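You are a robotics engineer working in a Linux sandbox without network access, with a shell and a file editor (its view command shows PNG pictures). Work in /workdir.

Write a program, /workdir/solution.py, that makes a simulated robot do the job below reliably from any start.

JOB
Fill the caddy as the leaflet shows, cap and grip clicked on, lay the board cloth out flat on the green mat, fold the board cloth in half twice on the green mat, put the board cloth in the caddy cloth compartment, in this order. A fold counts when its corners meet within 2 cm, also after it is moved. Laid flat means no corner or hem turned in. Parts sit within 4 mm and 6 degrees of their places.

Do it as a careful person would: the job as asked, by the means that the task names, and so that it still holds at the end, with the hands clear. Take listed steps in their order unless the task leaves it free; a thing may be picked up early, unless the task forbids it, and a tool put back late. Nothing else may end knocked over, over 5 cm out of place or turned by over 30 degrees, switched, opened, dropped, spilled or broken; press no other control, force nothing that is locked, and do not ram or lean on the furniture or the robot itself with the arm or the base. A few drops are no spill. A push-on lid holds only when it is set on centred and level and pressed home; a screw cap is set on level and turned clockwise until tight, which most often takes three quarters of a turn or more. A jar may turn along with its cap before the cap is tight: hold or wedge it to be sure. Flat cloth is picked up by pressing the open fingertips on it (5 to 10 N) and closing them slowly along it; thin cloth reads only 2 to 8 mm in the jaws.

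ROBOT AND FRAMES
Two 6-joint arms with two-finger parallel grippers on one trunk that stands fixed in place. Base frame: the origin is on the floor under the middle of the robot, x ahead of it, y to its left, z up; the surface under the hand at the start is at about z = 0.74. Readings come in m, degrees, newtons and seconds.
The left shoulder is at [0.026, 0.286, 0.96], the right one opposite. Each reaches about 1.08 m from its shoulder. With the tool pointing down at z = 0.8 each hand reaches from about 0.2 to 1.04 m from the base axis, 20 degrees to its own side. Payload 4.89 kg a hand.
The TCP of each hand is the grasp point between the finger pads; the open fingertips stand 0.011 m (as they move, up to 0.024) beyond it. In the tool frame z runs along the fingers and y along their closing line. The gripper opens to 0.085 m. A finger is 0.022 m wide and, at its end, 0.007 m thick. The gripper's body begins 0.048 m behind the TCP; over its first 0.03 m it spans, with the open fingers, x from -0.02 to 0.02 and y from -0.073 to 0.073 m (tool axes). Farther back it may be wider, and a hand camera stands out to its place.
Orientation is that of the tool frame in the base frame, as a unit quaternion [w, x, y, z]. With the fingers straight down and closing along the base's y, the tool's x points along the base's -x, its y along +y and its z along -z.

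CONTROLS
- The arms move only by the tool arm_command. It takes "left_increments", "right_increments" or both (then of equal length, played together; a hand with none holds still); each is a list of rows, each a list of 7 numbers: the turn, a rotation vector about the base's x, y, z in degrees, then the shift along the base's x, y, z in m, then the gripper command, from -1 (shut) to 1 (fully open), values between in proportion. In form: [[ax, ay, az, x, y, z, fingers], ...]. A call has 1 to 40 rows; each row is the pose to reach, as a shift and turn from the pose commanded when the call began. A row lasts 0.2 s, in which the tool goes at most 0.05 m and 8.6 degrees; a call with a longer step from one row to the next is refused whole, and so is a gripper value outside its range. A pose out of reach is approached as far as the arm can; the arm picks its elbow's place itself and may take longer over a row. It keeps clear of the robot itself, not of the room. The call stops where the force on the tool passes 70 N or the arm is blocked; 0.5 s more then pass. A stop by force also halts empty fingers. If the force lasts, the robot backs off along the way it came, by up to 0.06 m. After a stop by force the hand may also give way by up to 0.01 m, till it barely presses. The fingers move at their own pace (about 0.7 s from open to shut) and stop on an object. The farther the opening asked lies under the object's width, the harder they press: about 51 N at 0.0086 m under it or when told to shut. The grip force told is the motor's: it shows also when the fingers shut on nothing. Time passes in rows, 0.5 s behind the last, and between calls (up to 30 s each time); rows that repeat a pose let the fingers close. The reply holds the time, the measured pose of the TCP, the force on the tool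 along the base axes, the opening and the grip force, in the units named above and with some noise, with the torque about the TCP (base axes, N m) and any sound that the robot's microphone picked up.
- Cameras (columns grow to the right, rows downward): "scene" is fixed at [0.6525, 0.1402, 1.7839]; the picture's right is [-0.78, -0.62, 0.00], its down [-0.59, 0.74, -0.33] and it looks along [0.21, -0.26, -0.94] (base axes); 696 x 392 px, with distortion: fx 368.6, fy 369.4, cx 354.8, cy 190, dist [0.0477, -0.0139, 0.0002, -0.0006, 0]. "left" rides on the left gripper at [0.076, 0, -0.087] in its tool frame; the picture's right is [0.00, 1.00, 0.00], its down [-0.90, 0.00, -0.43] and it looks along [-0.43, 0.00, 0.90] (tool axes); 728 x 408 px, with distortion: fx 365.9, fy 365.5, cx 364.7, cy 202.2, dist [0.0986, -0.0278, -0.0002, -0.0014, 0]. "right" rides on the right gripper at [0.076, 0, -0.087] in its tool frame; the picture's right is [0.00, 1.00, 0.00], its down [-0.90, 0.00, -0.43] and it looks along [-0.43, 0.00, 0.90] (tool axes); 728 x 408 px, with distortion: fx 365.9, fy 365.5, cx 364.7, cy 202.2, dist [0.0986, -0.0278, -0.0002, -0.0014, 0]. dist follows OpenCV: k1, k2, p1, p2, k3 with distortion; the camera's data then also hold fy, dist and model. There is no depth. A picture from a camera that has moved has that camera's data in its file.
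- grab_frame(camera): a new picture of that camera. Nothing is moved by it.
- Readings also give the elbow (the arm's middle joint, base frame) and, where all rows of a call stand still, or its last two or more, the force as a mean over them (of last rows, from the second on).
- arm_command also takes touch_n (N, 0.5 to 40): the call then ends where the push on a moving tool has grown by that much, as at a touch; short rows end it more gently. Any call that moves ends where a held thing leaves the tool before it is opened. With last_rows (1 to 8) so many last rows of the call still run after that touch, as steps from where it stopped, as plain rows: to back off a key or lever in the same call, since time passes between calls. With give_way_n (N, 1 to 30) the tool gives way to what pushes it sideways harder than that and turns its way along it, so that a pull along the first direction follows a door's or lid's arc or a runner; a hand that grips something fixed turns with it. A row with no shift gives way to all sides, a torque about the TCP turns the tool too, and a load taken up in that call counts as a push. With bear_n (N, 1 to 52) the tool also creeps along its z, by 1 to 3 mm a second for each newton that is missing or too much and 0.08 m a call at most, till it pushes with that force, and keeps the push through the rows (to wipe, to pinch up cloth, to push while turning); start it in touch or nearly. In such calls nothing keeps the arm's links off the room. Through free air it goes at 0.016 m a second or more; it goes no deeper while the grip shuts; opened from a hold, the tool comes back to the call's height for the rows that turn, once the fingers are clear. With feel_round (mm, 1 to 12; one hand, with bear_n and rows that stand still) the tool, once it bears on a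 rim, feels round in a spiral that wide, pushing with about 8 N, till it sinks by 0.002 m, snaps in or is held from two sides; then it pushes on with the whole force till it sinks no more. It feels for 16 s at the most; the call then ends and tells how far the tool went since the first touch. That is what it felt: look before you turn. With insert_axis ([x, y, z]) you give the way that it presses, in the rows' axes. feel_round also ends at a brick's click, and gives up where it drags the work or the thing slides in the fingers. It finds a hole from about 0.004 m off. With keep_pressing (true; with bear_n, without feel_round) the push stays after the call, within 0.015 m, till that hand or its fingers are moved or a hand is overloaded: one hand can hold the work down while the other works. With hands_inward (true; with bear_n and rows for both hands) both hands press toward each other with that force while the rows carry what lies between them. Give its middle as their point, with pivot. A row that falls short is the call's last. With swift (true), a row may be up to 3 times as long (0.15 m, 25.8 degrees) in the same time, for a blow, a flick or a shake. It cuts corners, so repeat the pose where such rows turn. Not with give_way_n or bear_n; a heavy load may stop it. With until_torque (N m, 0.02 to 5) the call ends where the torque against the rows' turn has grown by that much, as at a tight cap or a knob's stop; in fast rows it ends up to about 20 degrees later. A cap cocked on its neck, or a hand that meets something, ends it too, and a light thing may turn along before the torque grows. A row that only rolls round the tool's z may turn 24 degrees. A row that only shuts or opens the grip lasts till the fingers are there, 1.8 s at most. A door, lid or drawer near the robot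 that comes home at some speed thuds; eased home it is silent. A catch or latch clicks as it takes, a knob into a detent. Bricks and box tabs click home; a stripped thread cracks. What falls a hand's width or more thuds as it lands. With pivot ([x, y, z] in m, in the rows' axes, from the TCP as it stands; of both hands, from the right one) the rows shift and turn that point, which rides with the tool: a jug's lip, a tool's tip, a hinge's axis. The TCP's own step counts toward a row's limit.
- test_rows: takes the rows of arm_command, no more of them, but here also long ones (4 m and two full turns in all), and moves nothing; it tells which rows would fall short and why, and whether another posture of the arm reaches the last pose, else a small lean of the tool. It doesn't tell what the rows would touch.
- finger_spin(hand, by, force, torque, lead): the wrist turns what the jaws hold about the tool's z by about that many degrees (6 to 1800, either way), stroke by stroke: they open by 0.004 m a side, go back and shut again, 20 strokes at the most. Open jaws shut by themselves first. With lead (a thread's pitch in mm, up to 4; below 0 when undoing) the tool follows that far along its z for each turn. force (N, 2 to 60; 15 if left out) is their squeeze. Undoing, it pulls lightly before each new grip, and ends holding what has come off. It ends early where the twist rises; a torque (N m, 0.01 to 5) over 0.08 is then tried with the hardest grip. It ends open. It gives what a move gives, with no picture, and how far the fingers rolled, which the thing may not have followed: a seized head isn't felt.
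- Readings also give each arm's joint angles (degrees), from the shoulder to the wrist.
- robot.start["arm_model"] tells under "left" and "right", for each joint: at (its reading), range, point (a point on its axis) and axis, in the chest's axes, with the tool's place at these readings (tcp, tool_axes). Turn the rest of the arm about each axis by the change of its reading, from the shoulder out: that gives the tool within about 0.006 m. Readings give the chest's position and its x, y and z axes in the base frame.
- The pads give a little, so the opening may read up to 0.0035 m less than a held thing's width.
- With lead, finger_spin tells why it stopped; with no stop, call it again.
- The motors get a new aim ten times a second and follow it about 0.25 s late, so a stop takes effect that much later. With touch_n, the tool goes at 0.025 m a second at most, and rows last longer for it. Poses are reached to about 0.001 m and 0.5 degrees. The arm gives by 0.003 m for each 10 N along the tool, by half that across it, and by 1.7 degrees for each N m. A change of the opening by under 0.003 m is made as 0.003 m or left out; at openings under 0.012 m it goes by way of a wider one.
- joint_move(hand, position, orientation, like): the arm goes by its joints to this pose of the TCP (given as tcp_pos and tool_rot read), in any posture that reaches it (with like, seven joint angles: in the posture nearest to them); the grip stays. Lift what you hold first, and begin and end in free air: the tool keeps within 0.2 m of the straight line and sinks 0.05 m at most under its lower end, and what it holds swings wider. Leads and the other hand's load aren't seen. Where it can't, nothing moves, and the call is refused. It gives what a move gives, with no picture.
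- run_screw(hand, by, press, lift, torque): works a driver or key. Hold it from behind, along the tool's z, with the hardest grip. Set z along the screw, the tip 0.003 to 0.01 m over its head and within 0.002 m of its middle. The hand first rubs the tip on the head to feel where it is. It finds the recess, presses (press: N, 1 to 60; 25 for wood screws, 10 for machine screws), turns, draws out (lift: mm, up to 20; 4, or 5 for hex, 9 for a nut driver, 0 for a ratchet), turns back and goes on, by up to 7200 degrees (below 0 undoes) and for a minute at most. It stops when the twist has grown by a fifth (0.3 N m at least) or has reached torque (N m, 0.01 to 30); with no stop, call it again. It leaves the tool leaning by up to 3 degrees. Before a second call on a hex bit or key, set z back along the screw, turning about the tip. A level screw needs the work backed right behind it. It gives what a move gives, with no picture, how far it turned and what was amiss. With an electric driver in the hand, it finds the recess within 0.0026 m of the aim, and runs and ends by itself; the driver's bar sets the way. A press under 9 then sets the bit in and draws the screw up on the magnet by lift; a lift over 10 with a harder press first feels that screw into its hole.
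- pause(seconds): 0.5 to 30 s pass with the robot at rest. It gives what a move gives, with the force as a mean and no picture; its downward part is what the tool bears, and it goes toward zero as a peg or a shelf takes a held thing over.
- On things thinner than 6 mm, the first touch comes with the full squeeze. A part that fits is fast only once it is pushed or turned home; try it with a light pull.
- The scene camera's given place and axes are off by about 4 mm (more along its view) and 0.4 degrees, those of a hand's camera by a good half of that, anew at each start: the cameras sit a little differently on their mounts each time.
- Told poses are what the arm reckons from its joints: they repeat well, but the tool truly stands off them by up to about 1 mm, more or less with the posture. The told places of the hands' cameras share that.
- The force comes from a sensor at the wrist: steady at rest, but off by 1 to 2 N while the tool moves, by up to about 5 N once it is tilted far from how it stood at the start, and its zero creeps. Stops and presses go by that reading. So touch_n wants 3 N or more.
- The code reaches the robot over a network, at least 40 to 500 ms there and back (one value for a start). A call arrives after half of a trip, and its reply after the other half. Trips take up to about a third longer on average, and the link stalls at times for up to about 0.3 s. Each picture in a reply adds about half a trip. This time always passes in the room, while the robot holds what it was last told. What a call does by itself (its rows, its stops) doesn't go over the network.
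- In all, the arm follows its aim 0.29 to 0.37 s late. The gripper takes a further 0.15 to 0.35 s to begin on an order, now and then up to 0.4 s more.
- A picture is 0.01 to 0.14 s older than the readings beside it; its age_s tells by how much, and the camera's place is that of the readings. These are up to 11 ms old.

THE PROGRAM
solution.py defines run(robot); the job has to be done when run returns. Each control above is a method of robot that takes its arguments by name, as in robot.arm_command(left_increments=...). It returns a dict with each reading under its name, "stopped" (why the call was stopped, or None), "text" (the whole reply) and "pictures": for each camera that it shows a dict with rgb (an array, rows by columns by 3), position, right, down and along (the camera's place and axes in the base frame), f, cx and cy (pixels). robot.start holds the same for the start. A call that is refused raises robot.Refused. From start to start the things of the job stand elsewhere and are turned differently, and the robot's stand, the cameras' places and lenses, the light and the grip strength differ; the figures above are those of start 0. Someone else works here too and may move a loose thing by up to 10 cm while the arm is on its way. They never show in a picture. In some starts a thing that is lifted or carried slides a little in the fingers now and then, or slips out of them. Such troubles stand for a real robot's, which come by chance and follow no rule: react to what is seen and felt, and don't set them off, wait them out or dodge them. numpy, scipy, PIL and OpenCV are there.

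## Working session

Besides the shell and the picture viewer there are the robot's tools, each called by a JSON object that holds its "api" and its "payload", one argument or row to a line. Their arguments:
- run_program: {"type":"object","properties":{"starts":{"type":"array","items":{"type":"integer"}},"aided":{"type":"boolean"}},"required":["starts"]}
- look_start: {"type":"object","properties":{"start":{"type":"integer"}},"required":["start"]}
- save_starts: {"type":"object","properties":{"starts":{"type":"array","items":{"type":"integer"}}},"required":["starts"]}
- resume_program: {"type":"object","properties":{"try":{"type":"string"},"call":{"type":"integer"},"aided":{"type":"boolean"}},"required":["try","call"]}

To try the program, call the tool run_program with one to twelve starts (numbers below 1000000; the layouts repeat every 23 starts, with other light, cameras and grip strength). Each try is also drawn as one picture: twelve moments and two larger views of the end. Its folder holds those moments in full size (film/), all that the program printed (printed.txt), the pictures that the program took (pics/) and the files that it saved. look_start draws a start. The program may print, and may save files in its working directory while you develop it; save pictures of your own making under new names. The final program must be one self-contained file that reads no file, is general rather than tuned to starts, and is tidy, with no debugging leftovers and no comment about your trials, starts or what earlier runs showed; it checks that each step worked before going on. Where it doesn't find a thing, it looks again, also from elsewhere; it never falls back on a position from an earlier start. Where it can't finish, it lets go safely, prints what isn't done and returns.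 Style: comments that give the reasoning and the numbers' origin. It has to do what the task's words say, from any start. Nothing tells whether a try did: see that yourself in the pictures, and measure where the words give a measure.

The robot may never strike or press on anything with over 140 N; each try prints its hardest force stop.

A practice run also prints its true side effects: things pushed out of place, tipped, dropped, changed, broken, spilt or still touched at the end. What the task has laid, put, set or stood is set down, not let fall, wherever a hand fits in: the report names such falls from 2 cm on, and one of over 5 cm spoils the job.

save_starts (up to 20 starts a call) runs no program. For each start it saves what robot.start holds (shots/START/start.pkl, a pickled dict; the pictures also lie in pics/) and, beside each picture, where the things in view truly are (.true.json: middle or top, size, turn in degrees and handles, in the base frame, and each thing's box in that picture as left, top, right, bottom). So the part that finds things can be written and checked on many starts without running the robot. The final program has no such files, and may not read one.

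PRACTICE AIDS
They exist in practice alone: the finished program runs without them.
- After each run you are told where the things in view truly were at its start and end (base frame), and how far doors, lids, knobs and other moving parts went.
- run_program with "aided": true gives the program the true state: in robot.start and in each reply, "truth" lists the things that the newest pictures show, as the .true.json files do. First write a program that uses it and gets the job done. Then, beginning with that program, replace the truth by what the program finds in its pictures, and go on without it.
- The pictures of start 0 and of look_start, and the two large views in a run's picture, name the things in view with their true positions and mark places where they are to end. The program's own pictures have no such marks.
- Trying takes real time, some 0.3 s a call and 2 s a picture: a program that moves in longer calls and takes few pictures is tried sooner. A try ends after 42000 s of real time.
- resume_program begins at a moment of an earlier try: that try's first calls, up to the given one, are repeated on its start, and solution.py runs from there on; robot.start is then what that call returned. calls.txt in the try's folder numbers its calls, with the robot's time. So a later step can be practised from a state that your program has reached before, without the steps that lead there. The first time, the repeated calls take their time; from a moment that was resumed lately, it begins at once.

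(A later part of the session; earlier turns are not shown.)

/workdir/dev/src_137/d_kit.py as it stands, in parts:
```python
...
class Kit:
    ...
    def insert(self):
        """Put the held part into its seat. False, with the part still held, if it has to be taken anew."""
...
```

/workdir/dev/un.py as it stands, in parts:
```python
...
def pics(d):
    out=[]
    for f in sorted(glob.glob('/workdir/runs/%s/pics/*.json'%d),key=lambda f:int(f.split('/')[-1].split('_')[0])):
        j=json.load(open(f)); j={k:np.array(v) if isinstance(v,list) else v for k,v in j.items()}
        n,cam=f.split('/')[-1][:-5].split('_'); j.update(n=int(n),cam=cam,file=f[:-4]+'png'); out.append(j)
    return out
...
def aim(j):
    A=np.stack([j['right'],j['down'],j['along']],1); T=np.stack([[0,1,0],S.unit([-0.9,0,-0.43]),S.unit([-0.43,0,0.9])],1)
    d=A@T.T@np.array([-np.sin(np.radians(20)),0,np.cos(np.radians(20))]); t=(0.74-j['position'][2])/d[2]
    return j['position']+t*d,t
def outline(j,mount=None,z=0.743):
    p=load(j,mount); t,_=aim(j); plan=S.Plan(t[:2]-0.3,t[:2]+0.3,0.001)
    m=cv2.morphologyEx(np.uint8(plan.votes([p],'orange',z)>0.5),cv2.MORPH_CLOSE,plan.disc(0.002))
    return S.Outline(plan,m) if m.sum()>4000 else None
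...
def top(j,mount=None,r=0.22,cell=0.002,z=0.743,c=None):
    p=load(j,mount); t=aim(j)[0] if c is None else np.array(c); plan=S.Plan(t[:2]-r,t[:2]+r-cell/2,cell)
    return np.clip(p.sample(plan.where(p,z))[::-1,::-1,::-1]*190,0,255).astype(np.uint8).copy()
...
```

```bash
cd /workdir; cat dev/un.py; echo ------; cat dev/un2.py; ls runs/137_start212/pics | tail -30; cat src/e_shape.py
```

```text
import sys,glob,json,re,cv2,numpy as np,importlib.util
spec=importlib.util.spec_from_file_location('S','/workdir/dev/final_130.py'); S=importlib.util.module_from_spec(spec); spec.loader.exec_module(S)
def pics(d):
    out=[]
    for f in sorted(glob.glob('/workdir/runs/%s/pics/*.json'%d),key=lambda f:int(f.split('/')[-1].split('_')[0])):
        j=json.load(open(f)); j={k:np.array(v) if isinstance(v,list) else v for k,v in j.items()}
        n,cam=f.split('/')[-1][:-5].split('_'); j.update(n=int(n),cam=cam,file=f[:-4]+'png'); out.append(j)
    return out
def load(j,mount=None):
    j=dict(j,rgb=cv2.imread(j['file'])[:,:,::-1]); hand=None
    if j['cam']!='scene':
        A=np.stack([j['right'],j['down'],j['along']],1); T=np.stack([[0,1,0],S.unit([-0.9,0,-0.43]),S.unit([-0.43,0,0.9])],1)
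        R=A@T.T; hand=(j['position']-R@S.CAMERA,R,0.085)
    return S.Picture(j,np.zeros(6) if mount is None else mount,hand)
def aim(j):
    A=np.stack([j['right'],j['down'],j['along']],1); T=np.stack([[0,1,0],S.unit([-0.9,0,-0.43]),S.unit([-0.43,0,0.9])],1)
    d=A@T.T@np.array([-np.sin(np.radians(20)),0,np.cos(np.radians(20))]); t=(0.74-j['position'][2])/d[2]
    return j['position']+t*d,t
def outline(j,mount=None,z=0.743):
    p=load(j,mount); t,_=aim(j); plan=S.Plan(t[:2]-0.3,t[:2]+0.3,0.001)
    m=cv2.morphologyEx(np.uint8(plan.votes([p],'orange',z)>0.5),cv2.MORPH_CLOSE,plan.disc(0.002))
    return S.Outline(plan,m) if m.sum()>4000 else None
def left_mount(P):
    js=[j for j in P if j['cam']=='left' and abs(aim(j)[1]-0.422)<0.006][:3]; mount=np.zeros(6); ps=[load(j,mount) for j in js]
    t=aim(js[0])[0]; mat=S.fit(S.Thing('mat',S.at(t,S.MAT_Z)),ps,S.STANDING,reaches=(12,8,5,3,2.5),calibrate=True); return mount,mat,js[-1]['n']
def top(j,mount=None,r=0.22,cell=0.002,z=0.743,c=None):
    p=load(j,mount); t=aim(j)[0] if c is None else np.array(c); plan=S.Plan(t[:2]-r,t[:2]+r-cell/2,cell)
    return np.clip(p.sample(plan.where(p,z))[::-1,::-1,::-1]*190,0,255).astype(np.uint8).copy()
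if __name__=='__main__':
  for d in sys.argv[1:]:
    P=pics(d); mount,mat,n0=left_mount(P); print('\n==',d,mount.round(4),mat.p.round(3),end='')
    for j in P:
        if j['n']<=n0 or j['cam']=='scene': continue
        t,dist=aim(j)
        if dist<0.2: print('.',end=''); continue
        if abs(j['right'][0])<0.9: print('v',end=''); continue
        o=outline(j,mount if j['cam']=='left' else None)
        if o is None: print(' -',end=''); continue
        if abs(dist-0.45)<0.006: print('\n%d:'%j['n'],end='')
        s=(1000*o.sides).round().astype(int); m=(1000*o.missing).round().astype(int)
        if abs(dist-0.42)<0.006: print(' F1(%d,%d,%d,%d m%d,%d)'%(*s,*m[2:]),end='')
        elif dist<0.37: print(' I%d'%(100*o.middle[0])+('c' if o.middle[1]<-0.2 else ''),end='')
        elif (abs(o.sides-0.293)<0.009).all(): print(' [m%d,%d,%d,%d d%.0f]'%(*m,1000*o.dent),end='')
        else: print(' %d'%(o.area*1000),end='')
------
import sys,pickle; sys.path.insert(0,'/workdir/dev')
from un import *
def right_mount(P):
    js=[j for j in P if j['cam']=='right' and j['n']>0][:9]; mount=np.zeros(6); ps=[load(j,mount) for j in js]
    plan=S.Plan([0.585,-0.8],[1.22,0.35],0.003)
    for g in S.caddy_guesses(ps[:6],plan):
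        mount[:]=0; c=S.fit(g,ps[:6],S.STANDING,reaches=(10,8,6,5),calibrate=True)
        if c.match>=0.6: S.fit(c,ps,S.STANDING,reaches=(8,5,3,2.5,2.5),calibrate=True); return mount
    return mount*0
def inspections(d):
    P=pics(d); M={'left':left_mount(P)[0],'right':right_mount(P)}; n0=left_mount(P)[2]
    for a,b,c in zip(P,P[1:],P[2:]):
        if a['n']>n0 and a['cam']==b['cam']==c['cam']!='scene' and abs(a['right'][0])>0.9 and all(0.55<abs(j['right'][0])<0.85 and abs(aim(j)[1]-0.3)<0.01 for j in (b,c)):
            m=M[a['cam']]; way=-1 if aim(a)[0][1]<-0.2 else 1; floor=0.744 if way<0 else 0.742
            seen=outline(a,m,floor+0.004); mirror=np.array([way,1,1])
            corner=S.at(seen.quad[S.FAR_LEFT if way>0 else S.NEAR_LEFT],0.74); near,z=(corner*mirror)[:2],floor+0.002
            A,B=(load(j,m).mirrored(mirror) for j in (b,c)); t,o=S.top_corner([A,B],near,z),S.outermost(B,near,z)
            yield dict(d=d,js=(a,b,c),mount=m,way=way,tag='STOWED' if way<0 else 'FOLD2' if seen.middle[0]>0.7 else 'edge',seen=seen,corner=corner,top=t,outer=o,
                       t=1000*S.norm(o-t).max(),off=1000*(t-o.max(0)),g=1000*S.gape(B,o[1]),spans=1000*np.array(seen.spans(way)))
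if __name__=='__main__':
    out=[]
    for d in sorted(glob.glob('/workdir/runs/%s_start*'%sys.argv[1])):
        d=d.split('/')[-1]; print(d[-3:],end=': ')
        try: R=list(inspections(d))
        except Exception as e: print(e); continue
        for r in R:
            r['apart']=max(r['t'],r['g'],2*(r['spans'].max()-149.3)); out.append(r)
            print('%s %.0f(t%.0f[%.0f,%.0f,%.0f] g%.0f %.0f,%.0f)'%(r['tag'][0],r['apart'],r['t'],*r['off'],r['g'],*r['spans']),end=' ')
        print()
    pickle.dump([{k:v for k,v in r.items() if k!='seen'} for r in out],open('/workdir/dev/un%s.pkl'%sys.argv[1],'wb'))
323_left.json
323_left.png
336_left.json
336_left.png
339_left.json
339_left.png
345_left.json
345_left.png
366_left.json
366_left.png
370_left.json
370_left.png
372_left.json
372_left.png
382_left.json
382_left.png
384_left.json
384_left.png
388_left.json
388_left.png
390_left.json
390_left.png
393_right.json
393_right.png
416_right.json
416_right.png
418_right.json
418_right.png
420_right.json
420_right.png
# ---------------------------------------------------------------- seeing the cloth

CLOTH = 0.293   # its side, measured when it lies flat
NEAR_RIGHT, NEAR_LEFT, FAR_LEFT, FAR_RIGHT = range(4)
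Corner = namedtuple('Corner', 'xy angle into index')


class Spoilt(Exception):
    """A move went wrong, and the cloth has to be looked at anew."""


class Outline:
    """The cloth's border as seen from above: anticlockwise, with a point to a millimetre."""

    def __init__(self, plan, mask):
        found = cv2.findContours(np.uint8(mask), cv2.RETR_EXTERNAL, cv2.CHAIN_APPROX_NONE)[0]
        cells = max(found, key=cv2.contourArea)[:, 0]
        self.area = cv2.contourArea(cells) * plan.cell ** 2
        xy = plan.xy[cells[:, 1], cells[:, 0]]
        xy = (np.roll(xy, 1, 0) + xy + np.roll(xy, -1, 0)) / 3
        length = np.cumsum(norm(xy - np.roll(xy, 1, 0)))
        self.xy = np.stack([np.interp(np.arange(0, length[-1], 0.001), length, xy[:, k], period=length[-1])
                            for k in (0, 1)], 1)
        self.middle = (self.xy.min(0) + self.xy.max(0)) / 2
        self.quad = self.four_sides()

    def corners(self):
        """Where the border turns sharply outward."""
        behind, ahead = (unit(np.roll(self.xy, k, 0) - self.xy) for k in (22, -22))
        angle = (bearing(behind.T) - bearing(ahead.T)) % 360
        sharpest = np.min([np.roll(angle, k) for k in range(-15, 16)], 0)
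        return [Corner(self.xy[k], angle[k], unit(behind[k] + ahead[k]), k)
                for k in np.flatnonzero((angle < 150) & (angle == sharpest))]

    def depth(self, xy):
        """How far inside the border a point lies."""
        return cv2.pointPolygonTest(np.float32(1000 * self.xy), tuple(1000. * xy), True) / 1000

    def hems(self):
        """Stretches of the border that may be one whole hem, each with how unlike that it looks."""
        for a, b in itertools.permutations(self.corners(), 2):
            stretch = np.roll(self.xy, -a.index, 0)[:(b.index - a.index) % len(self.xy)]
            arc, chord = 0.001 * len(stretch), norm(a.xy - b.xy)
            odd = sum(max(abs(corner.angle - 88) - 10, 0) for corner in (a, b))
            yield abs(arc - CLOTH) / 0.03 + (arc - chord) / 0.02 + odd / 50, stretch

    def four_sides(self):
        """Where straight lines along its four sides meet, whether or not the cloth gets there."""
        middle, along = rectangle(self.xy)
        R = rz(wrap(along, 90))[:2, :2]
        local = (self.xy - middle) @ R
        share = local / abs(local).max(0)
        lines = []
        for axis, way in ((1, -1), (0, -1), (1, 1), (0, 1)):
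            side = local[(way * share[:, axis] > 0) & (abs(share[:, 1 - axis]) < 0.8)]
            slope, offset = np.polyfit(side[:, 1 - axis], side[:, axis], 1)
            lines.append(([1, -slope] if axis == 0 else [-slope, 1], offset))
        return middle + np.array([np.linalg.solve([a[0], b[0]], [a[1], b[1]])
                                  for a, b in zip(lines, lines[1:] + lines[:1])]) @ R.T

    @property
    def sides(self):
        """The lengths of the near, left, far and right side."""
        return norm(np.roll(self.quad, -1, 0) - self.quad)

    def spans(self, way):
        """Its full depth on the left, and its full width on the far side (`way` 1) or the near one (-1)."""
        spine = self.quad[[NEAR_LEFT, NEAR_RIGHT] if way > 0 else [FAR_LEFT, FAR_RIGHT]]
        x, y = ((self.xy - self.middle) @ rz(bearing(spine[0] - spine[1]) - 90)[:2, :2]).T
        return np.ptp(x[y > 0.02]), np.ptp(y[way * x > 0])

    @property
    def missing(self):
        """How far the cloth falls short of each of those four corners."""
        return norm(self.quad[:, None] - self.xy).min(1)

    @property
    def dent(self):
        """How far the border draws in between its outermost points, as it does where a hem is tucked under."""
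        hull = cv2.convexHull(np.float32(1000 * self.xy))
        return max(cv2.pointPolygonTest(hull, tuple(1000. * xy), True) for xy in self.xy) / 1000

    def inside(self, corner, depth, width):
        """The point that lies so far inside the near or far side at that corner, and so far inside the other."""
        return self.quad[corner] + [depth, width] @ unit(self.quad[[3 - corner, corner ^ 1]] - self.quad[corner])

    def crossing(self, start, way):
        """Where a line from a point on the cloth leaves it."""
        off = self.xy - start
        ahead = off @ way
        return start + way * ahead[(ahead > 0) & (norm(off - ahead[:, None] * way) < 0.012)].mean()

    def spots(self):
        """Places all over the cloth, the innermost first, for when no corner can be taken."""
        points = grid(*(np.arange(low, high, 0.02) for low, high in zip(self.xy.min(0), self.xy.max(0))))
        return [Corner(xy - 0.028 * heading(way), 180, heading(way), 0)
                for xy in sorted(points, key=self.depth, reverse=True)[:20] for way in (0, 90, -90)]


def bared_strip(picture, hem, out):
    """Where the lower layer ends, and how far from there the upper one's hem shows as a dark line."""
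    inward, aside = np.arange(-0.012, 0.035, 0.0005), np.arange(-0.012, 0.0121, 0.001)
    xy = hem - inward[:, None, None] * out + aside[:, None] * [-out[1], out[0]]
    rgb = picture.sample(picture.project(np.dstack([xy, np.full(xy.shape[:2], MAT_Z + 0.002)])))
    edge = (looks('orange', rgb).mean(1) > 0.5).argmax()
    red = cv2.blur(rgb[..., 0], (5, 1))
    dark = 1 - red / cv2.morphologyEx(red, cv2.MORPH_CLOSE, np.ones((9, 1), np.uint8))
    dark[:edge + 4] = 0
    # The darkest spots of mere grain do not lie in a line.
    darkest = inward[dark.argmax(0)]
    line = np.median(darkest)
    dbg('  line', line, np.mean(abs(darkest - line) < 0.0016), np.median(dark.max(0)))  #DBG
    return hem - inward[edge] * out, line - inward[edge] if np.mean(abs(darkest - line) < 0.0016) > 0.7 else 0.


def corner_likeness(picture, plan, z):
    """For each cell, how clearly a far hem and a left hem meet there, from 0 to 1.

    A hem casts a thin shadow, so that it shows on another layer too.
    """
    uv = plan.where(picture, z)
    rgb, free = picture.sample(uv), cv2.erode(picture.sample(uv, picture.free), plan.disc(0.003))
    light = np.log(np.maximum(plan.blur(rgb[..., 0] - 0.5 * rgb[..., 2], 0.0006), 0.05))
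    sides = []
    for axis in (0, 1):
        drop = np.roll(light, 2, axis) - np.roll(light, -2, axis)
        beside, around = (np.maximum(np.roll(drop, k, axis), np.roll(drop, -k, axis)) for k in (2, 5))
        # Grain makes steps of up to 2 %, and the shading of a wrinkle is as steep all around.
        hem = np.clip((drop - np.maximum(around, 0)) / 0.04, -1, 1) * (drop > 0.8 * beside)
        hem *= free * np.roll(looks('orange', rgb), 3, axis)
        rays = [cv2.line(np.zeros((91, 91)), (45, 45), np.int32(45.5 - 45 * heading(90 * axis + angle)), 1)
                for angle in range(-33, 34, 3)]
        sides.append(np.max([cv2.filter2D(hem, -1, ray / ray.sum()) for ray in rays], 0))
    return np.minimum(*sides).clip(0)


def top_corner(pictures, near, z):
    """The top layer's corner, which is the innermost in view."""
    plan = Plan(near - 0.08, near + 0.03, 0.0005)
    X = grid(*np.add.outer(near, np.arange(-0.05, 0.02, 0.0007)), z + np.arange(0, 0.026, 0.001))
    score = np.mean([plan.read(corner_likeness(picture, plan, z),
                               (X + (X - picture.eye) * (X[:, 2:] - z) / (picture.eye[2] - X[:, 2:]))[:, :2])
                     for picture in pictures], 0)
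    clear = X[score >= min(0.58, score.max())]
    close = norm(X[:, :2] - clear[(clear @ [1, 0.5, 0]).argmin(), :2]) < 0.005
    return X[close & (score >= 0.93 * score[close].max())].mean(0)


def outermost(picture, near, z):
    """The points of the cloth that stand out farthest ahead, aslant and to the left, if they are at that height."""
    plan = Plan(near - 0.06, near + 0.06, 0.0005)
    xy = plan.xy[plan.blur(plan.votes([picture], 'orange', z), 0.0005) > 0.5]
    if not len(xy):
        raise Spoilt
    return np.c_[xy[(xy @ heading(np.array([20, 45, 70]))).argmax(0)], [z] * 3]


def gape(picture, corner):
    """How far inside the outermost corner the last lit edge appears, behind the shadow of a raised layer."""
    inward, ways = np.arange(-0.004, 0.04, 0.0005), heading(np.arange(190, 261, 2)).T
    xy = corner[:2] + inward[:, None, None] * ways
    rgb = picture.sample(picture.project(np.dstack([xy, np.full(xy.shape[:2], corner[2])])))
    light = np.log(np.maximum(cv2.blur(rgb[..., 0], (3, 1)), 0.05))
    step = light[4:] - light[:-4]
    edge = step[5:-5] - np.maximum(step[10:], 0) > 0.08     # a wrinkle brightens more gradually
    return np.percentile((edge * inward[7:-7, None]).max(0), 25)
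```

```bash
cd /workdir; cat > /tmp/v1.py <<'E'
import sys; sys.path.insert(0,'/workdir/dev')
from un import *
rows=[]
for s in (207,212,214,215):
    P=pics('137_start%d'%s); rows.append(np.hstack([top(j,r=0.11,cell=0.0007,z=0.747,c=outline(j).middle) for j in (P[-8],P[-5],P[-4],P[-3],P[-1])]))
    print(s,[(j['n'],j['cam'],aim(j)[0].round(2).tolist()) for j in P[-9:]])
cv2.imwrite('dev/a.png',np.vstack(rows))
E
python3 /tmp/v1.py; (timeout 200 python3 dev/un2.py 137 > /tmp/un2.txt 2>&1 &) ; grep -n -i "force" runs/137_start213/calls.txt | head -5; head -3 runs/137_start213/calls.txt
```

```text
1 2.8 s arm_command
2 4.7 s arm_command
3 4.8 s grab_frameTraceback (most recent call last):
  File "/tmp/v1.py", line 5, in <module>
    P=pics('137_start%d'%s); rows.append(np.hstack([top(j,r=0.11,cell=0.0007,z=0.747,c=outline(j).middle) for j in (P[-8],P[-5],P[-4],P[-3],P[-1])]))
                                                                                       ^^^^^^^^^^^^^^^^^
AttributeError: 'NoneType' object has no attribute 'middle'
```

View /workdir/dev/a.png

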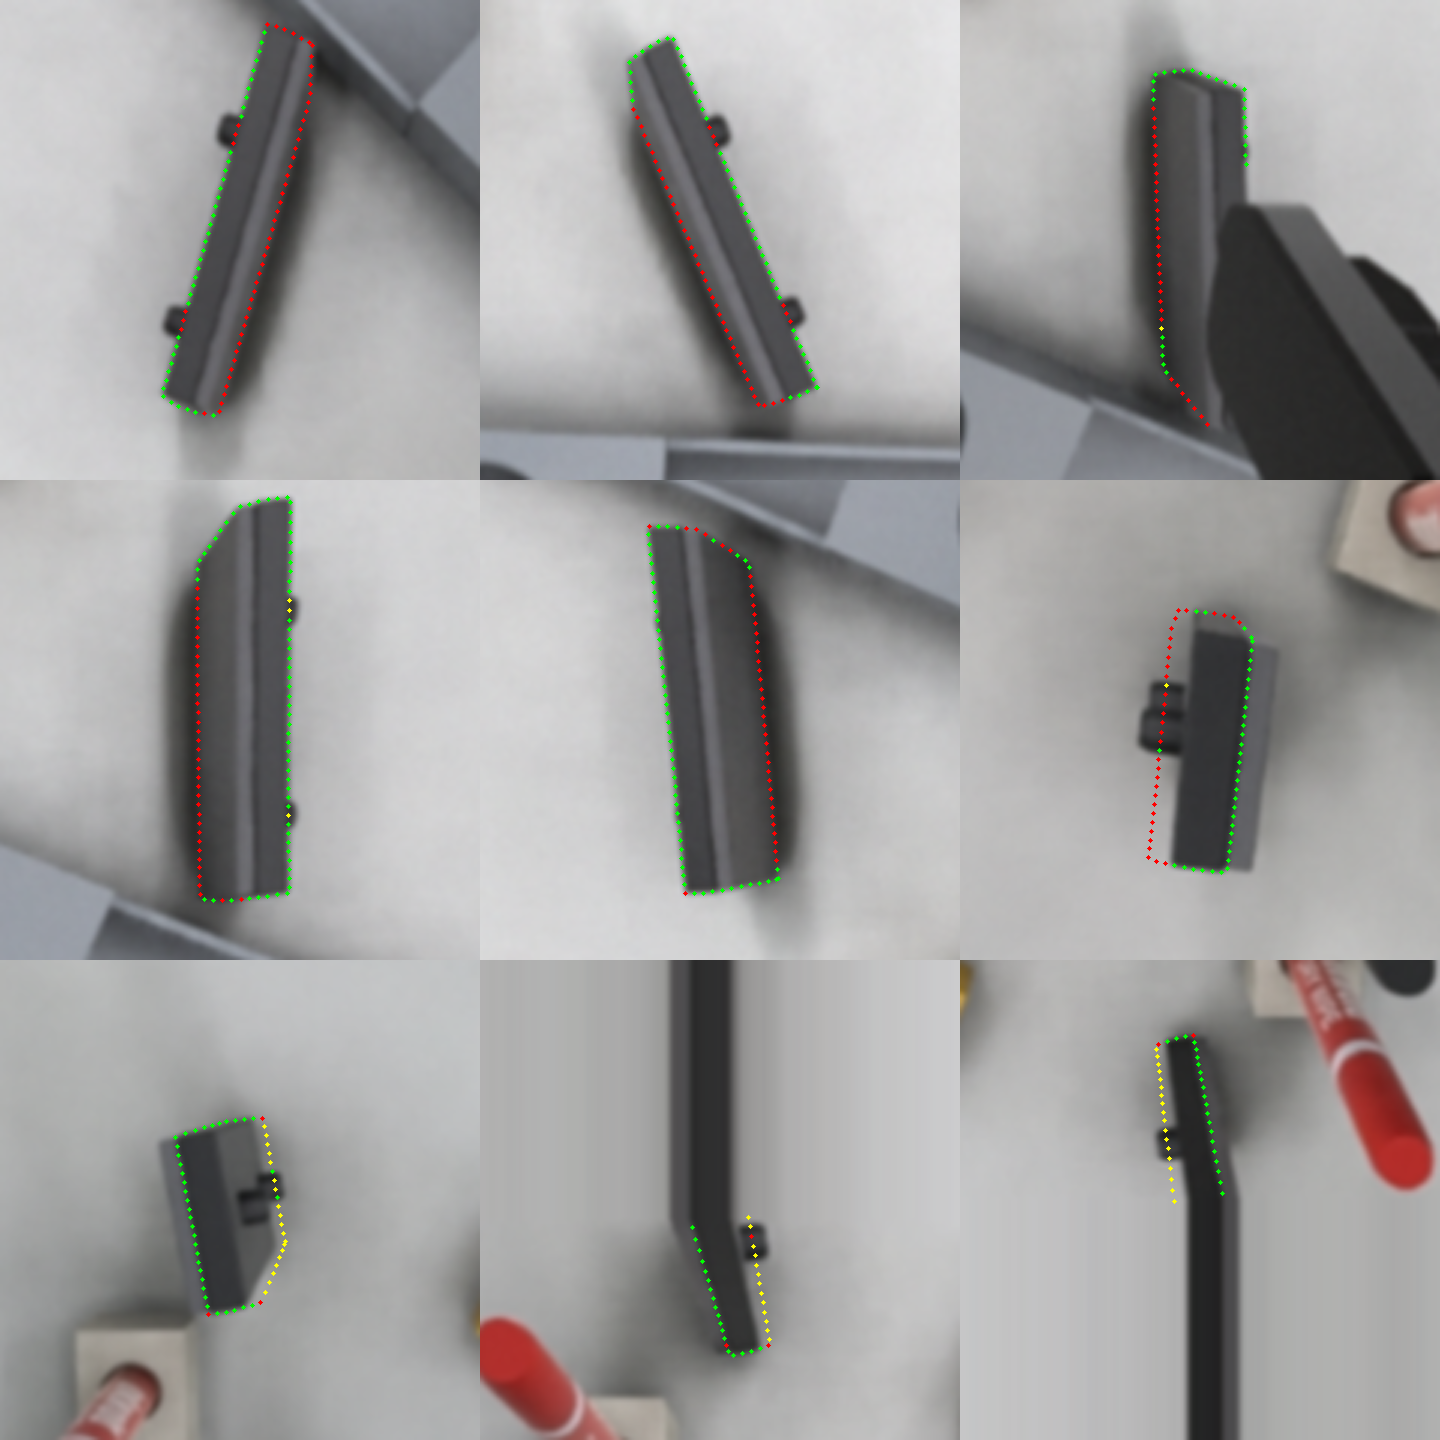

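View /workdir/runs/137_start213/film.png

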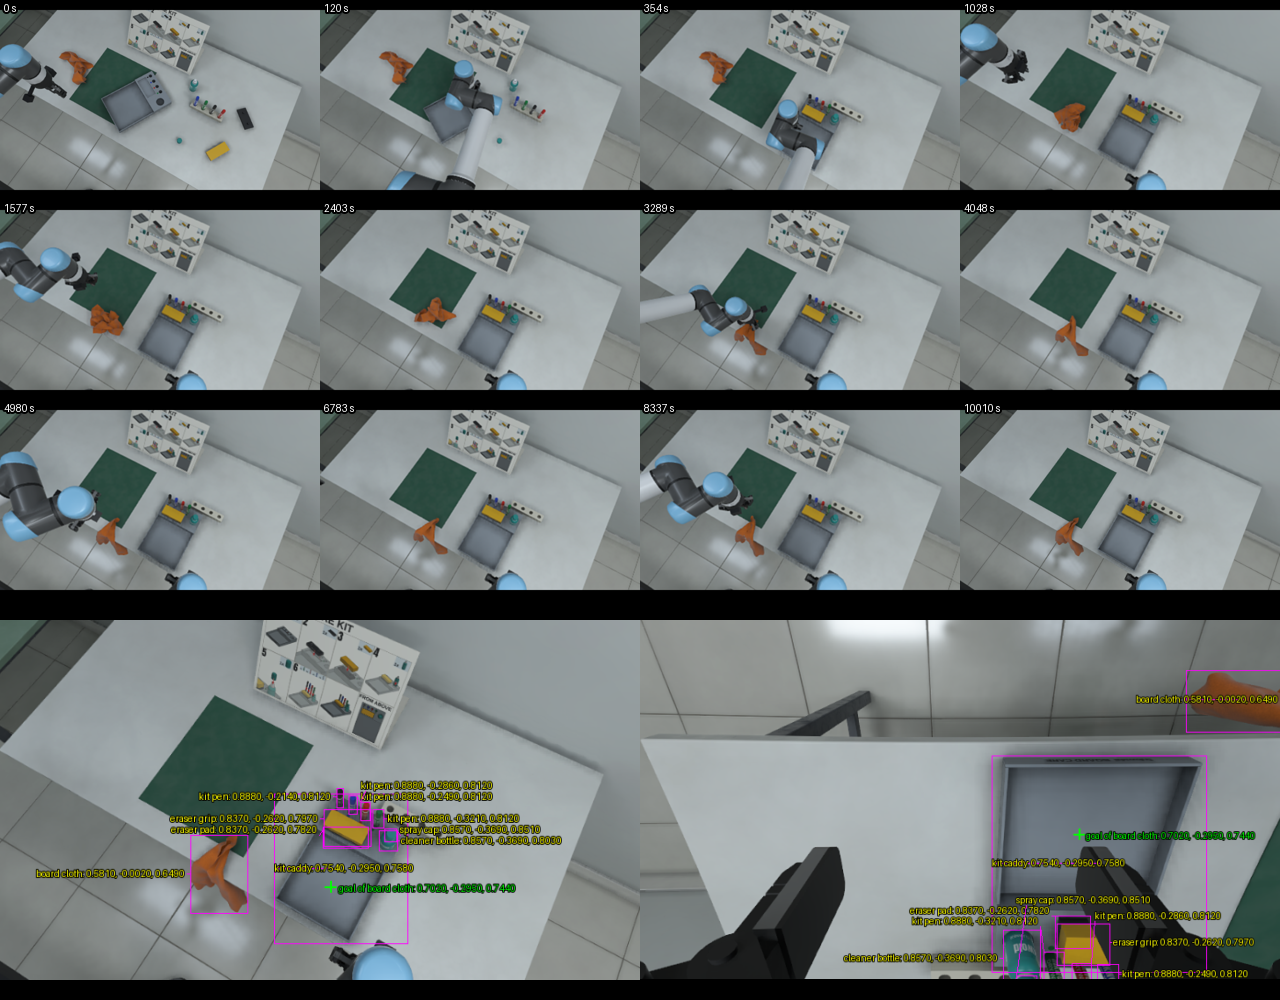

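```bash
cd /workdir; cat > /tmp/v1.py <<'E'
import sys; sys.path.insert(0,'/workdir/dev')
from un import *
rows=[]
for s in (207,212,214,215):
    P=pics('137_start%d'%s); 
    Q=[j for j in P[-14:] if abs(j['right'][0])>0.9 and 0.28<aim(j)[1]<0.37 and outline(j)]
    Q=[Q[0],Q[1],Q[-2],Q[-1],P[-1]]
    rows.append(np.hstack([top(j,r=0.11,cell=0.0006,z=0.747,c=outline(j).middle)[:366,:366] for j in Q]))
    print(s,[(j['n'],j['cam'],aim(j)[0].round(2).tolist()) for j in Q])
cv2.imwrite('dev/a.png',np.vstack(rows))
P=pics('137_start213')
Q=[j for j in P if j['cam']!='scene' and j['n']>230 and aim(j)[1]>0.4][:40]
T=[]
for j in Q:
    im=top(j,r=0.25,cell=0.0025,c=[0.78,0.1,0]); cv2.putText(im,str(j['n']),(3,14),0,0.5,(0,0,255),1); T.append(im)
cv2.imwrite('dev/b.png',np.vstack([np.hstack(T[k:k+8]) for k in range(0,40,8)]))
E
python3 /tmp/v1.py; cat /tmp/un2.txt
```

```text
207 [(1312, 'left', [0.77, 0.07, 0.74]), (1327, 'left', [0.64, -0.04, 0.74]), (1329, 'left', [0.64, -0.03, 0.74]), (1358, 'right', [0.7, -0.3, 0.74]), (1362, 'right', [0.53, -0.08, 0.74])]
212 [(366, 'left', [0.77, 0.07, 0.74]), (382, 'left', [0.63, -0.04, 0.74]), (384, 'left', [0.64, -0.04, 0.74]), (416, 'right', [0.7, -0.3, 0.74]), (420, 'right', [0.51, -0.09, 0.74])]
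214 [(354, 'left', [0.77, 0.08, 0.74]), (370, 'left', [0.64, -0.03, 0.74]), (373, 'left', [0.63, -0.02, 0.74]), (398, 'right', [0.7, -0.3, 0.74]), (402, 'right', [0.53, -0.07, 0.74])]
215 [(406, 'left', [0.77, 0.07, 0.74]), (422, 'left', [0.64, -0.04, 0.74]), (424, 'left', [0.64, -0.03, 0.74]), (449, 'right', [0.7, -0.3, 0.74]), (453, 'right', [0.51, -0.11, 0.74])]
206: F 18(t12[-8,-6,7] g18 155,155) F 15(t15[-14,-6,1] g8 156,151) e 23(t23[-21,-9,6] g8 150,149) e 24(t24[-23,2,4] g6 149,149) F 12(t11[-9,2,5] g12 155,151) e 17(t16[-15,-5,4] g17 146,148) F 11(t9[-7,4,2] g10 155,154) e 11(t11[-9,1,0] g10 149,149) S 12(t8[-5,-2,6] g6 155,154) 
207: F 10(t4[1,1,1] g3 154,150) F 22(t20[-17,7,4] g16 160,152) F 35(t23[-21,9,2] g3 167,152) F 14(t2[-0,0,0] g3 156,152) e 13(t13[-12,-0,2] g6 147,149) S 34(t34[-28,2,2] g5 162,162) F 12(t9[-9,1,3] g1 155,150) e 15(t15[-14,-2,2] g2 140,155) F 15(t13[-13,1,1] g3 157,152) e 16(t16[-16,0,2] g9 148,147) S 11(t10[1,6,7] g3 155,152) 
208: F 14(t10[-8,3,3] g11 156,153) e 18(t18[-5,0,14] g7 154,150) S 11(t4[1,1,2] g5 155,149) 
209: F 12(t12[-7,6,5] g11 154,153) e 18(t18[-12,-17,6] g2 150,157) e 17(t15[-15,-0,1] g17 150,149) F 13(t10[-9,0,2] g8 156,149) e 18(t18[-16,-12,4] g3 152,153) e 17(t17[-16,2,4] g7 151,148) F 23(t21[-17,4,11] g23 155,149) F 15(t9[-4,-1,8] g15 155,151) e 22(t17[-15,-9,4] g22 151,148) e 12(t12[-9,5,3] g4 150,151) S 9(t2[1,1,1] g1 154,149) 
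210: F 31(t22[-18,1,0] g20 165,154) F 27(t17[-3,-16,5] g3 155,163) F 8(t8[-6,-2,5] g1 153,151) e 11(t11[-10,3,3] g5 150,150) S 21(t13[-10,6,4] g2 160,156) F 15(t10[-8,3,6] g11 157,150) e 12(t8[-6,2,4] g12 151,150) S 14(t14[-5,-4,9] g2 155,149) 
211: F 14(t12[-9,5,5] g14 156,153) e 16(t16[-15,2,2] g4 152,148) S 10(t4[2,2,1] g3 154,150) 
212: F 14(t12[-11,1,2] g12 156,149) e 13(t13[-13,1,1] g3 151,146) S 9(t9[-1,1,1] g2 150,151) 
213: 
214: F 12(t9[-7,2,3] g11 156,153) e 16(t16[-15,-0,2] g14 145,150) S 9(t4[1,1,2] g3 153,154) 
215: F 12(t11[-9,2,4] g12 155,150) e 15(t14[-10,-13,6] g10 151,157) S 10(t3[1,0,1] g1 154,153) 
216: F 16(t9[-5,3,4] g3 157,153) e 10(t10[-6,3,5] g3 153,151) S 17(t10[-8,3,5] g12 158,153) 
217: F 13(t11[-11,2,1] g10 156,150) e 11(t11[-11,1,1] g5 149,145) S 11(t7[1,1,3] g2 155,154) 
```

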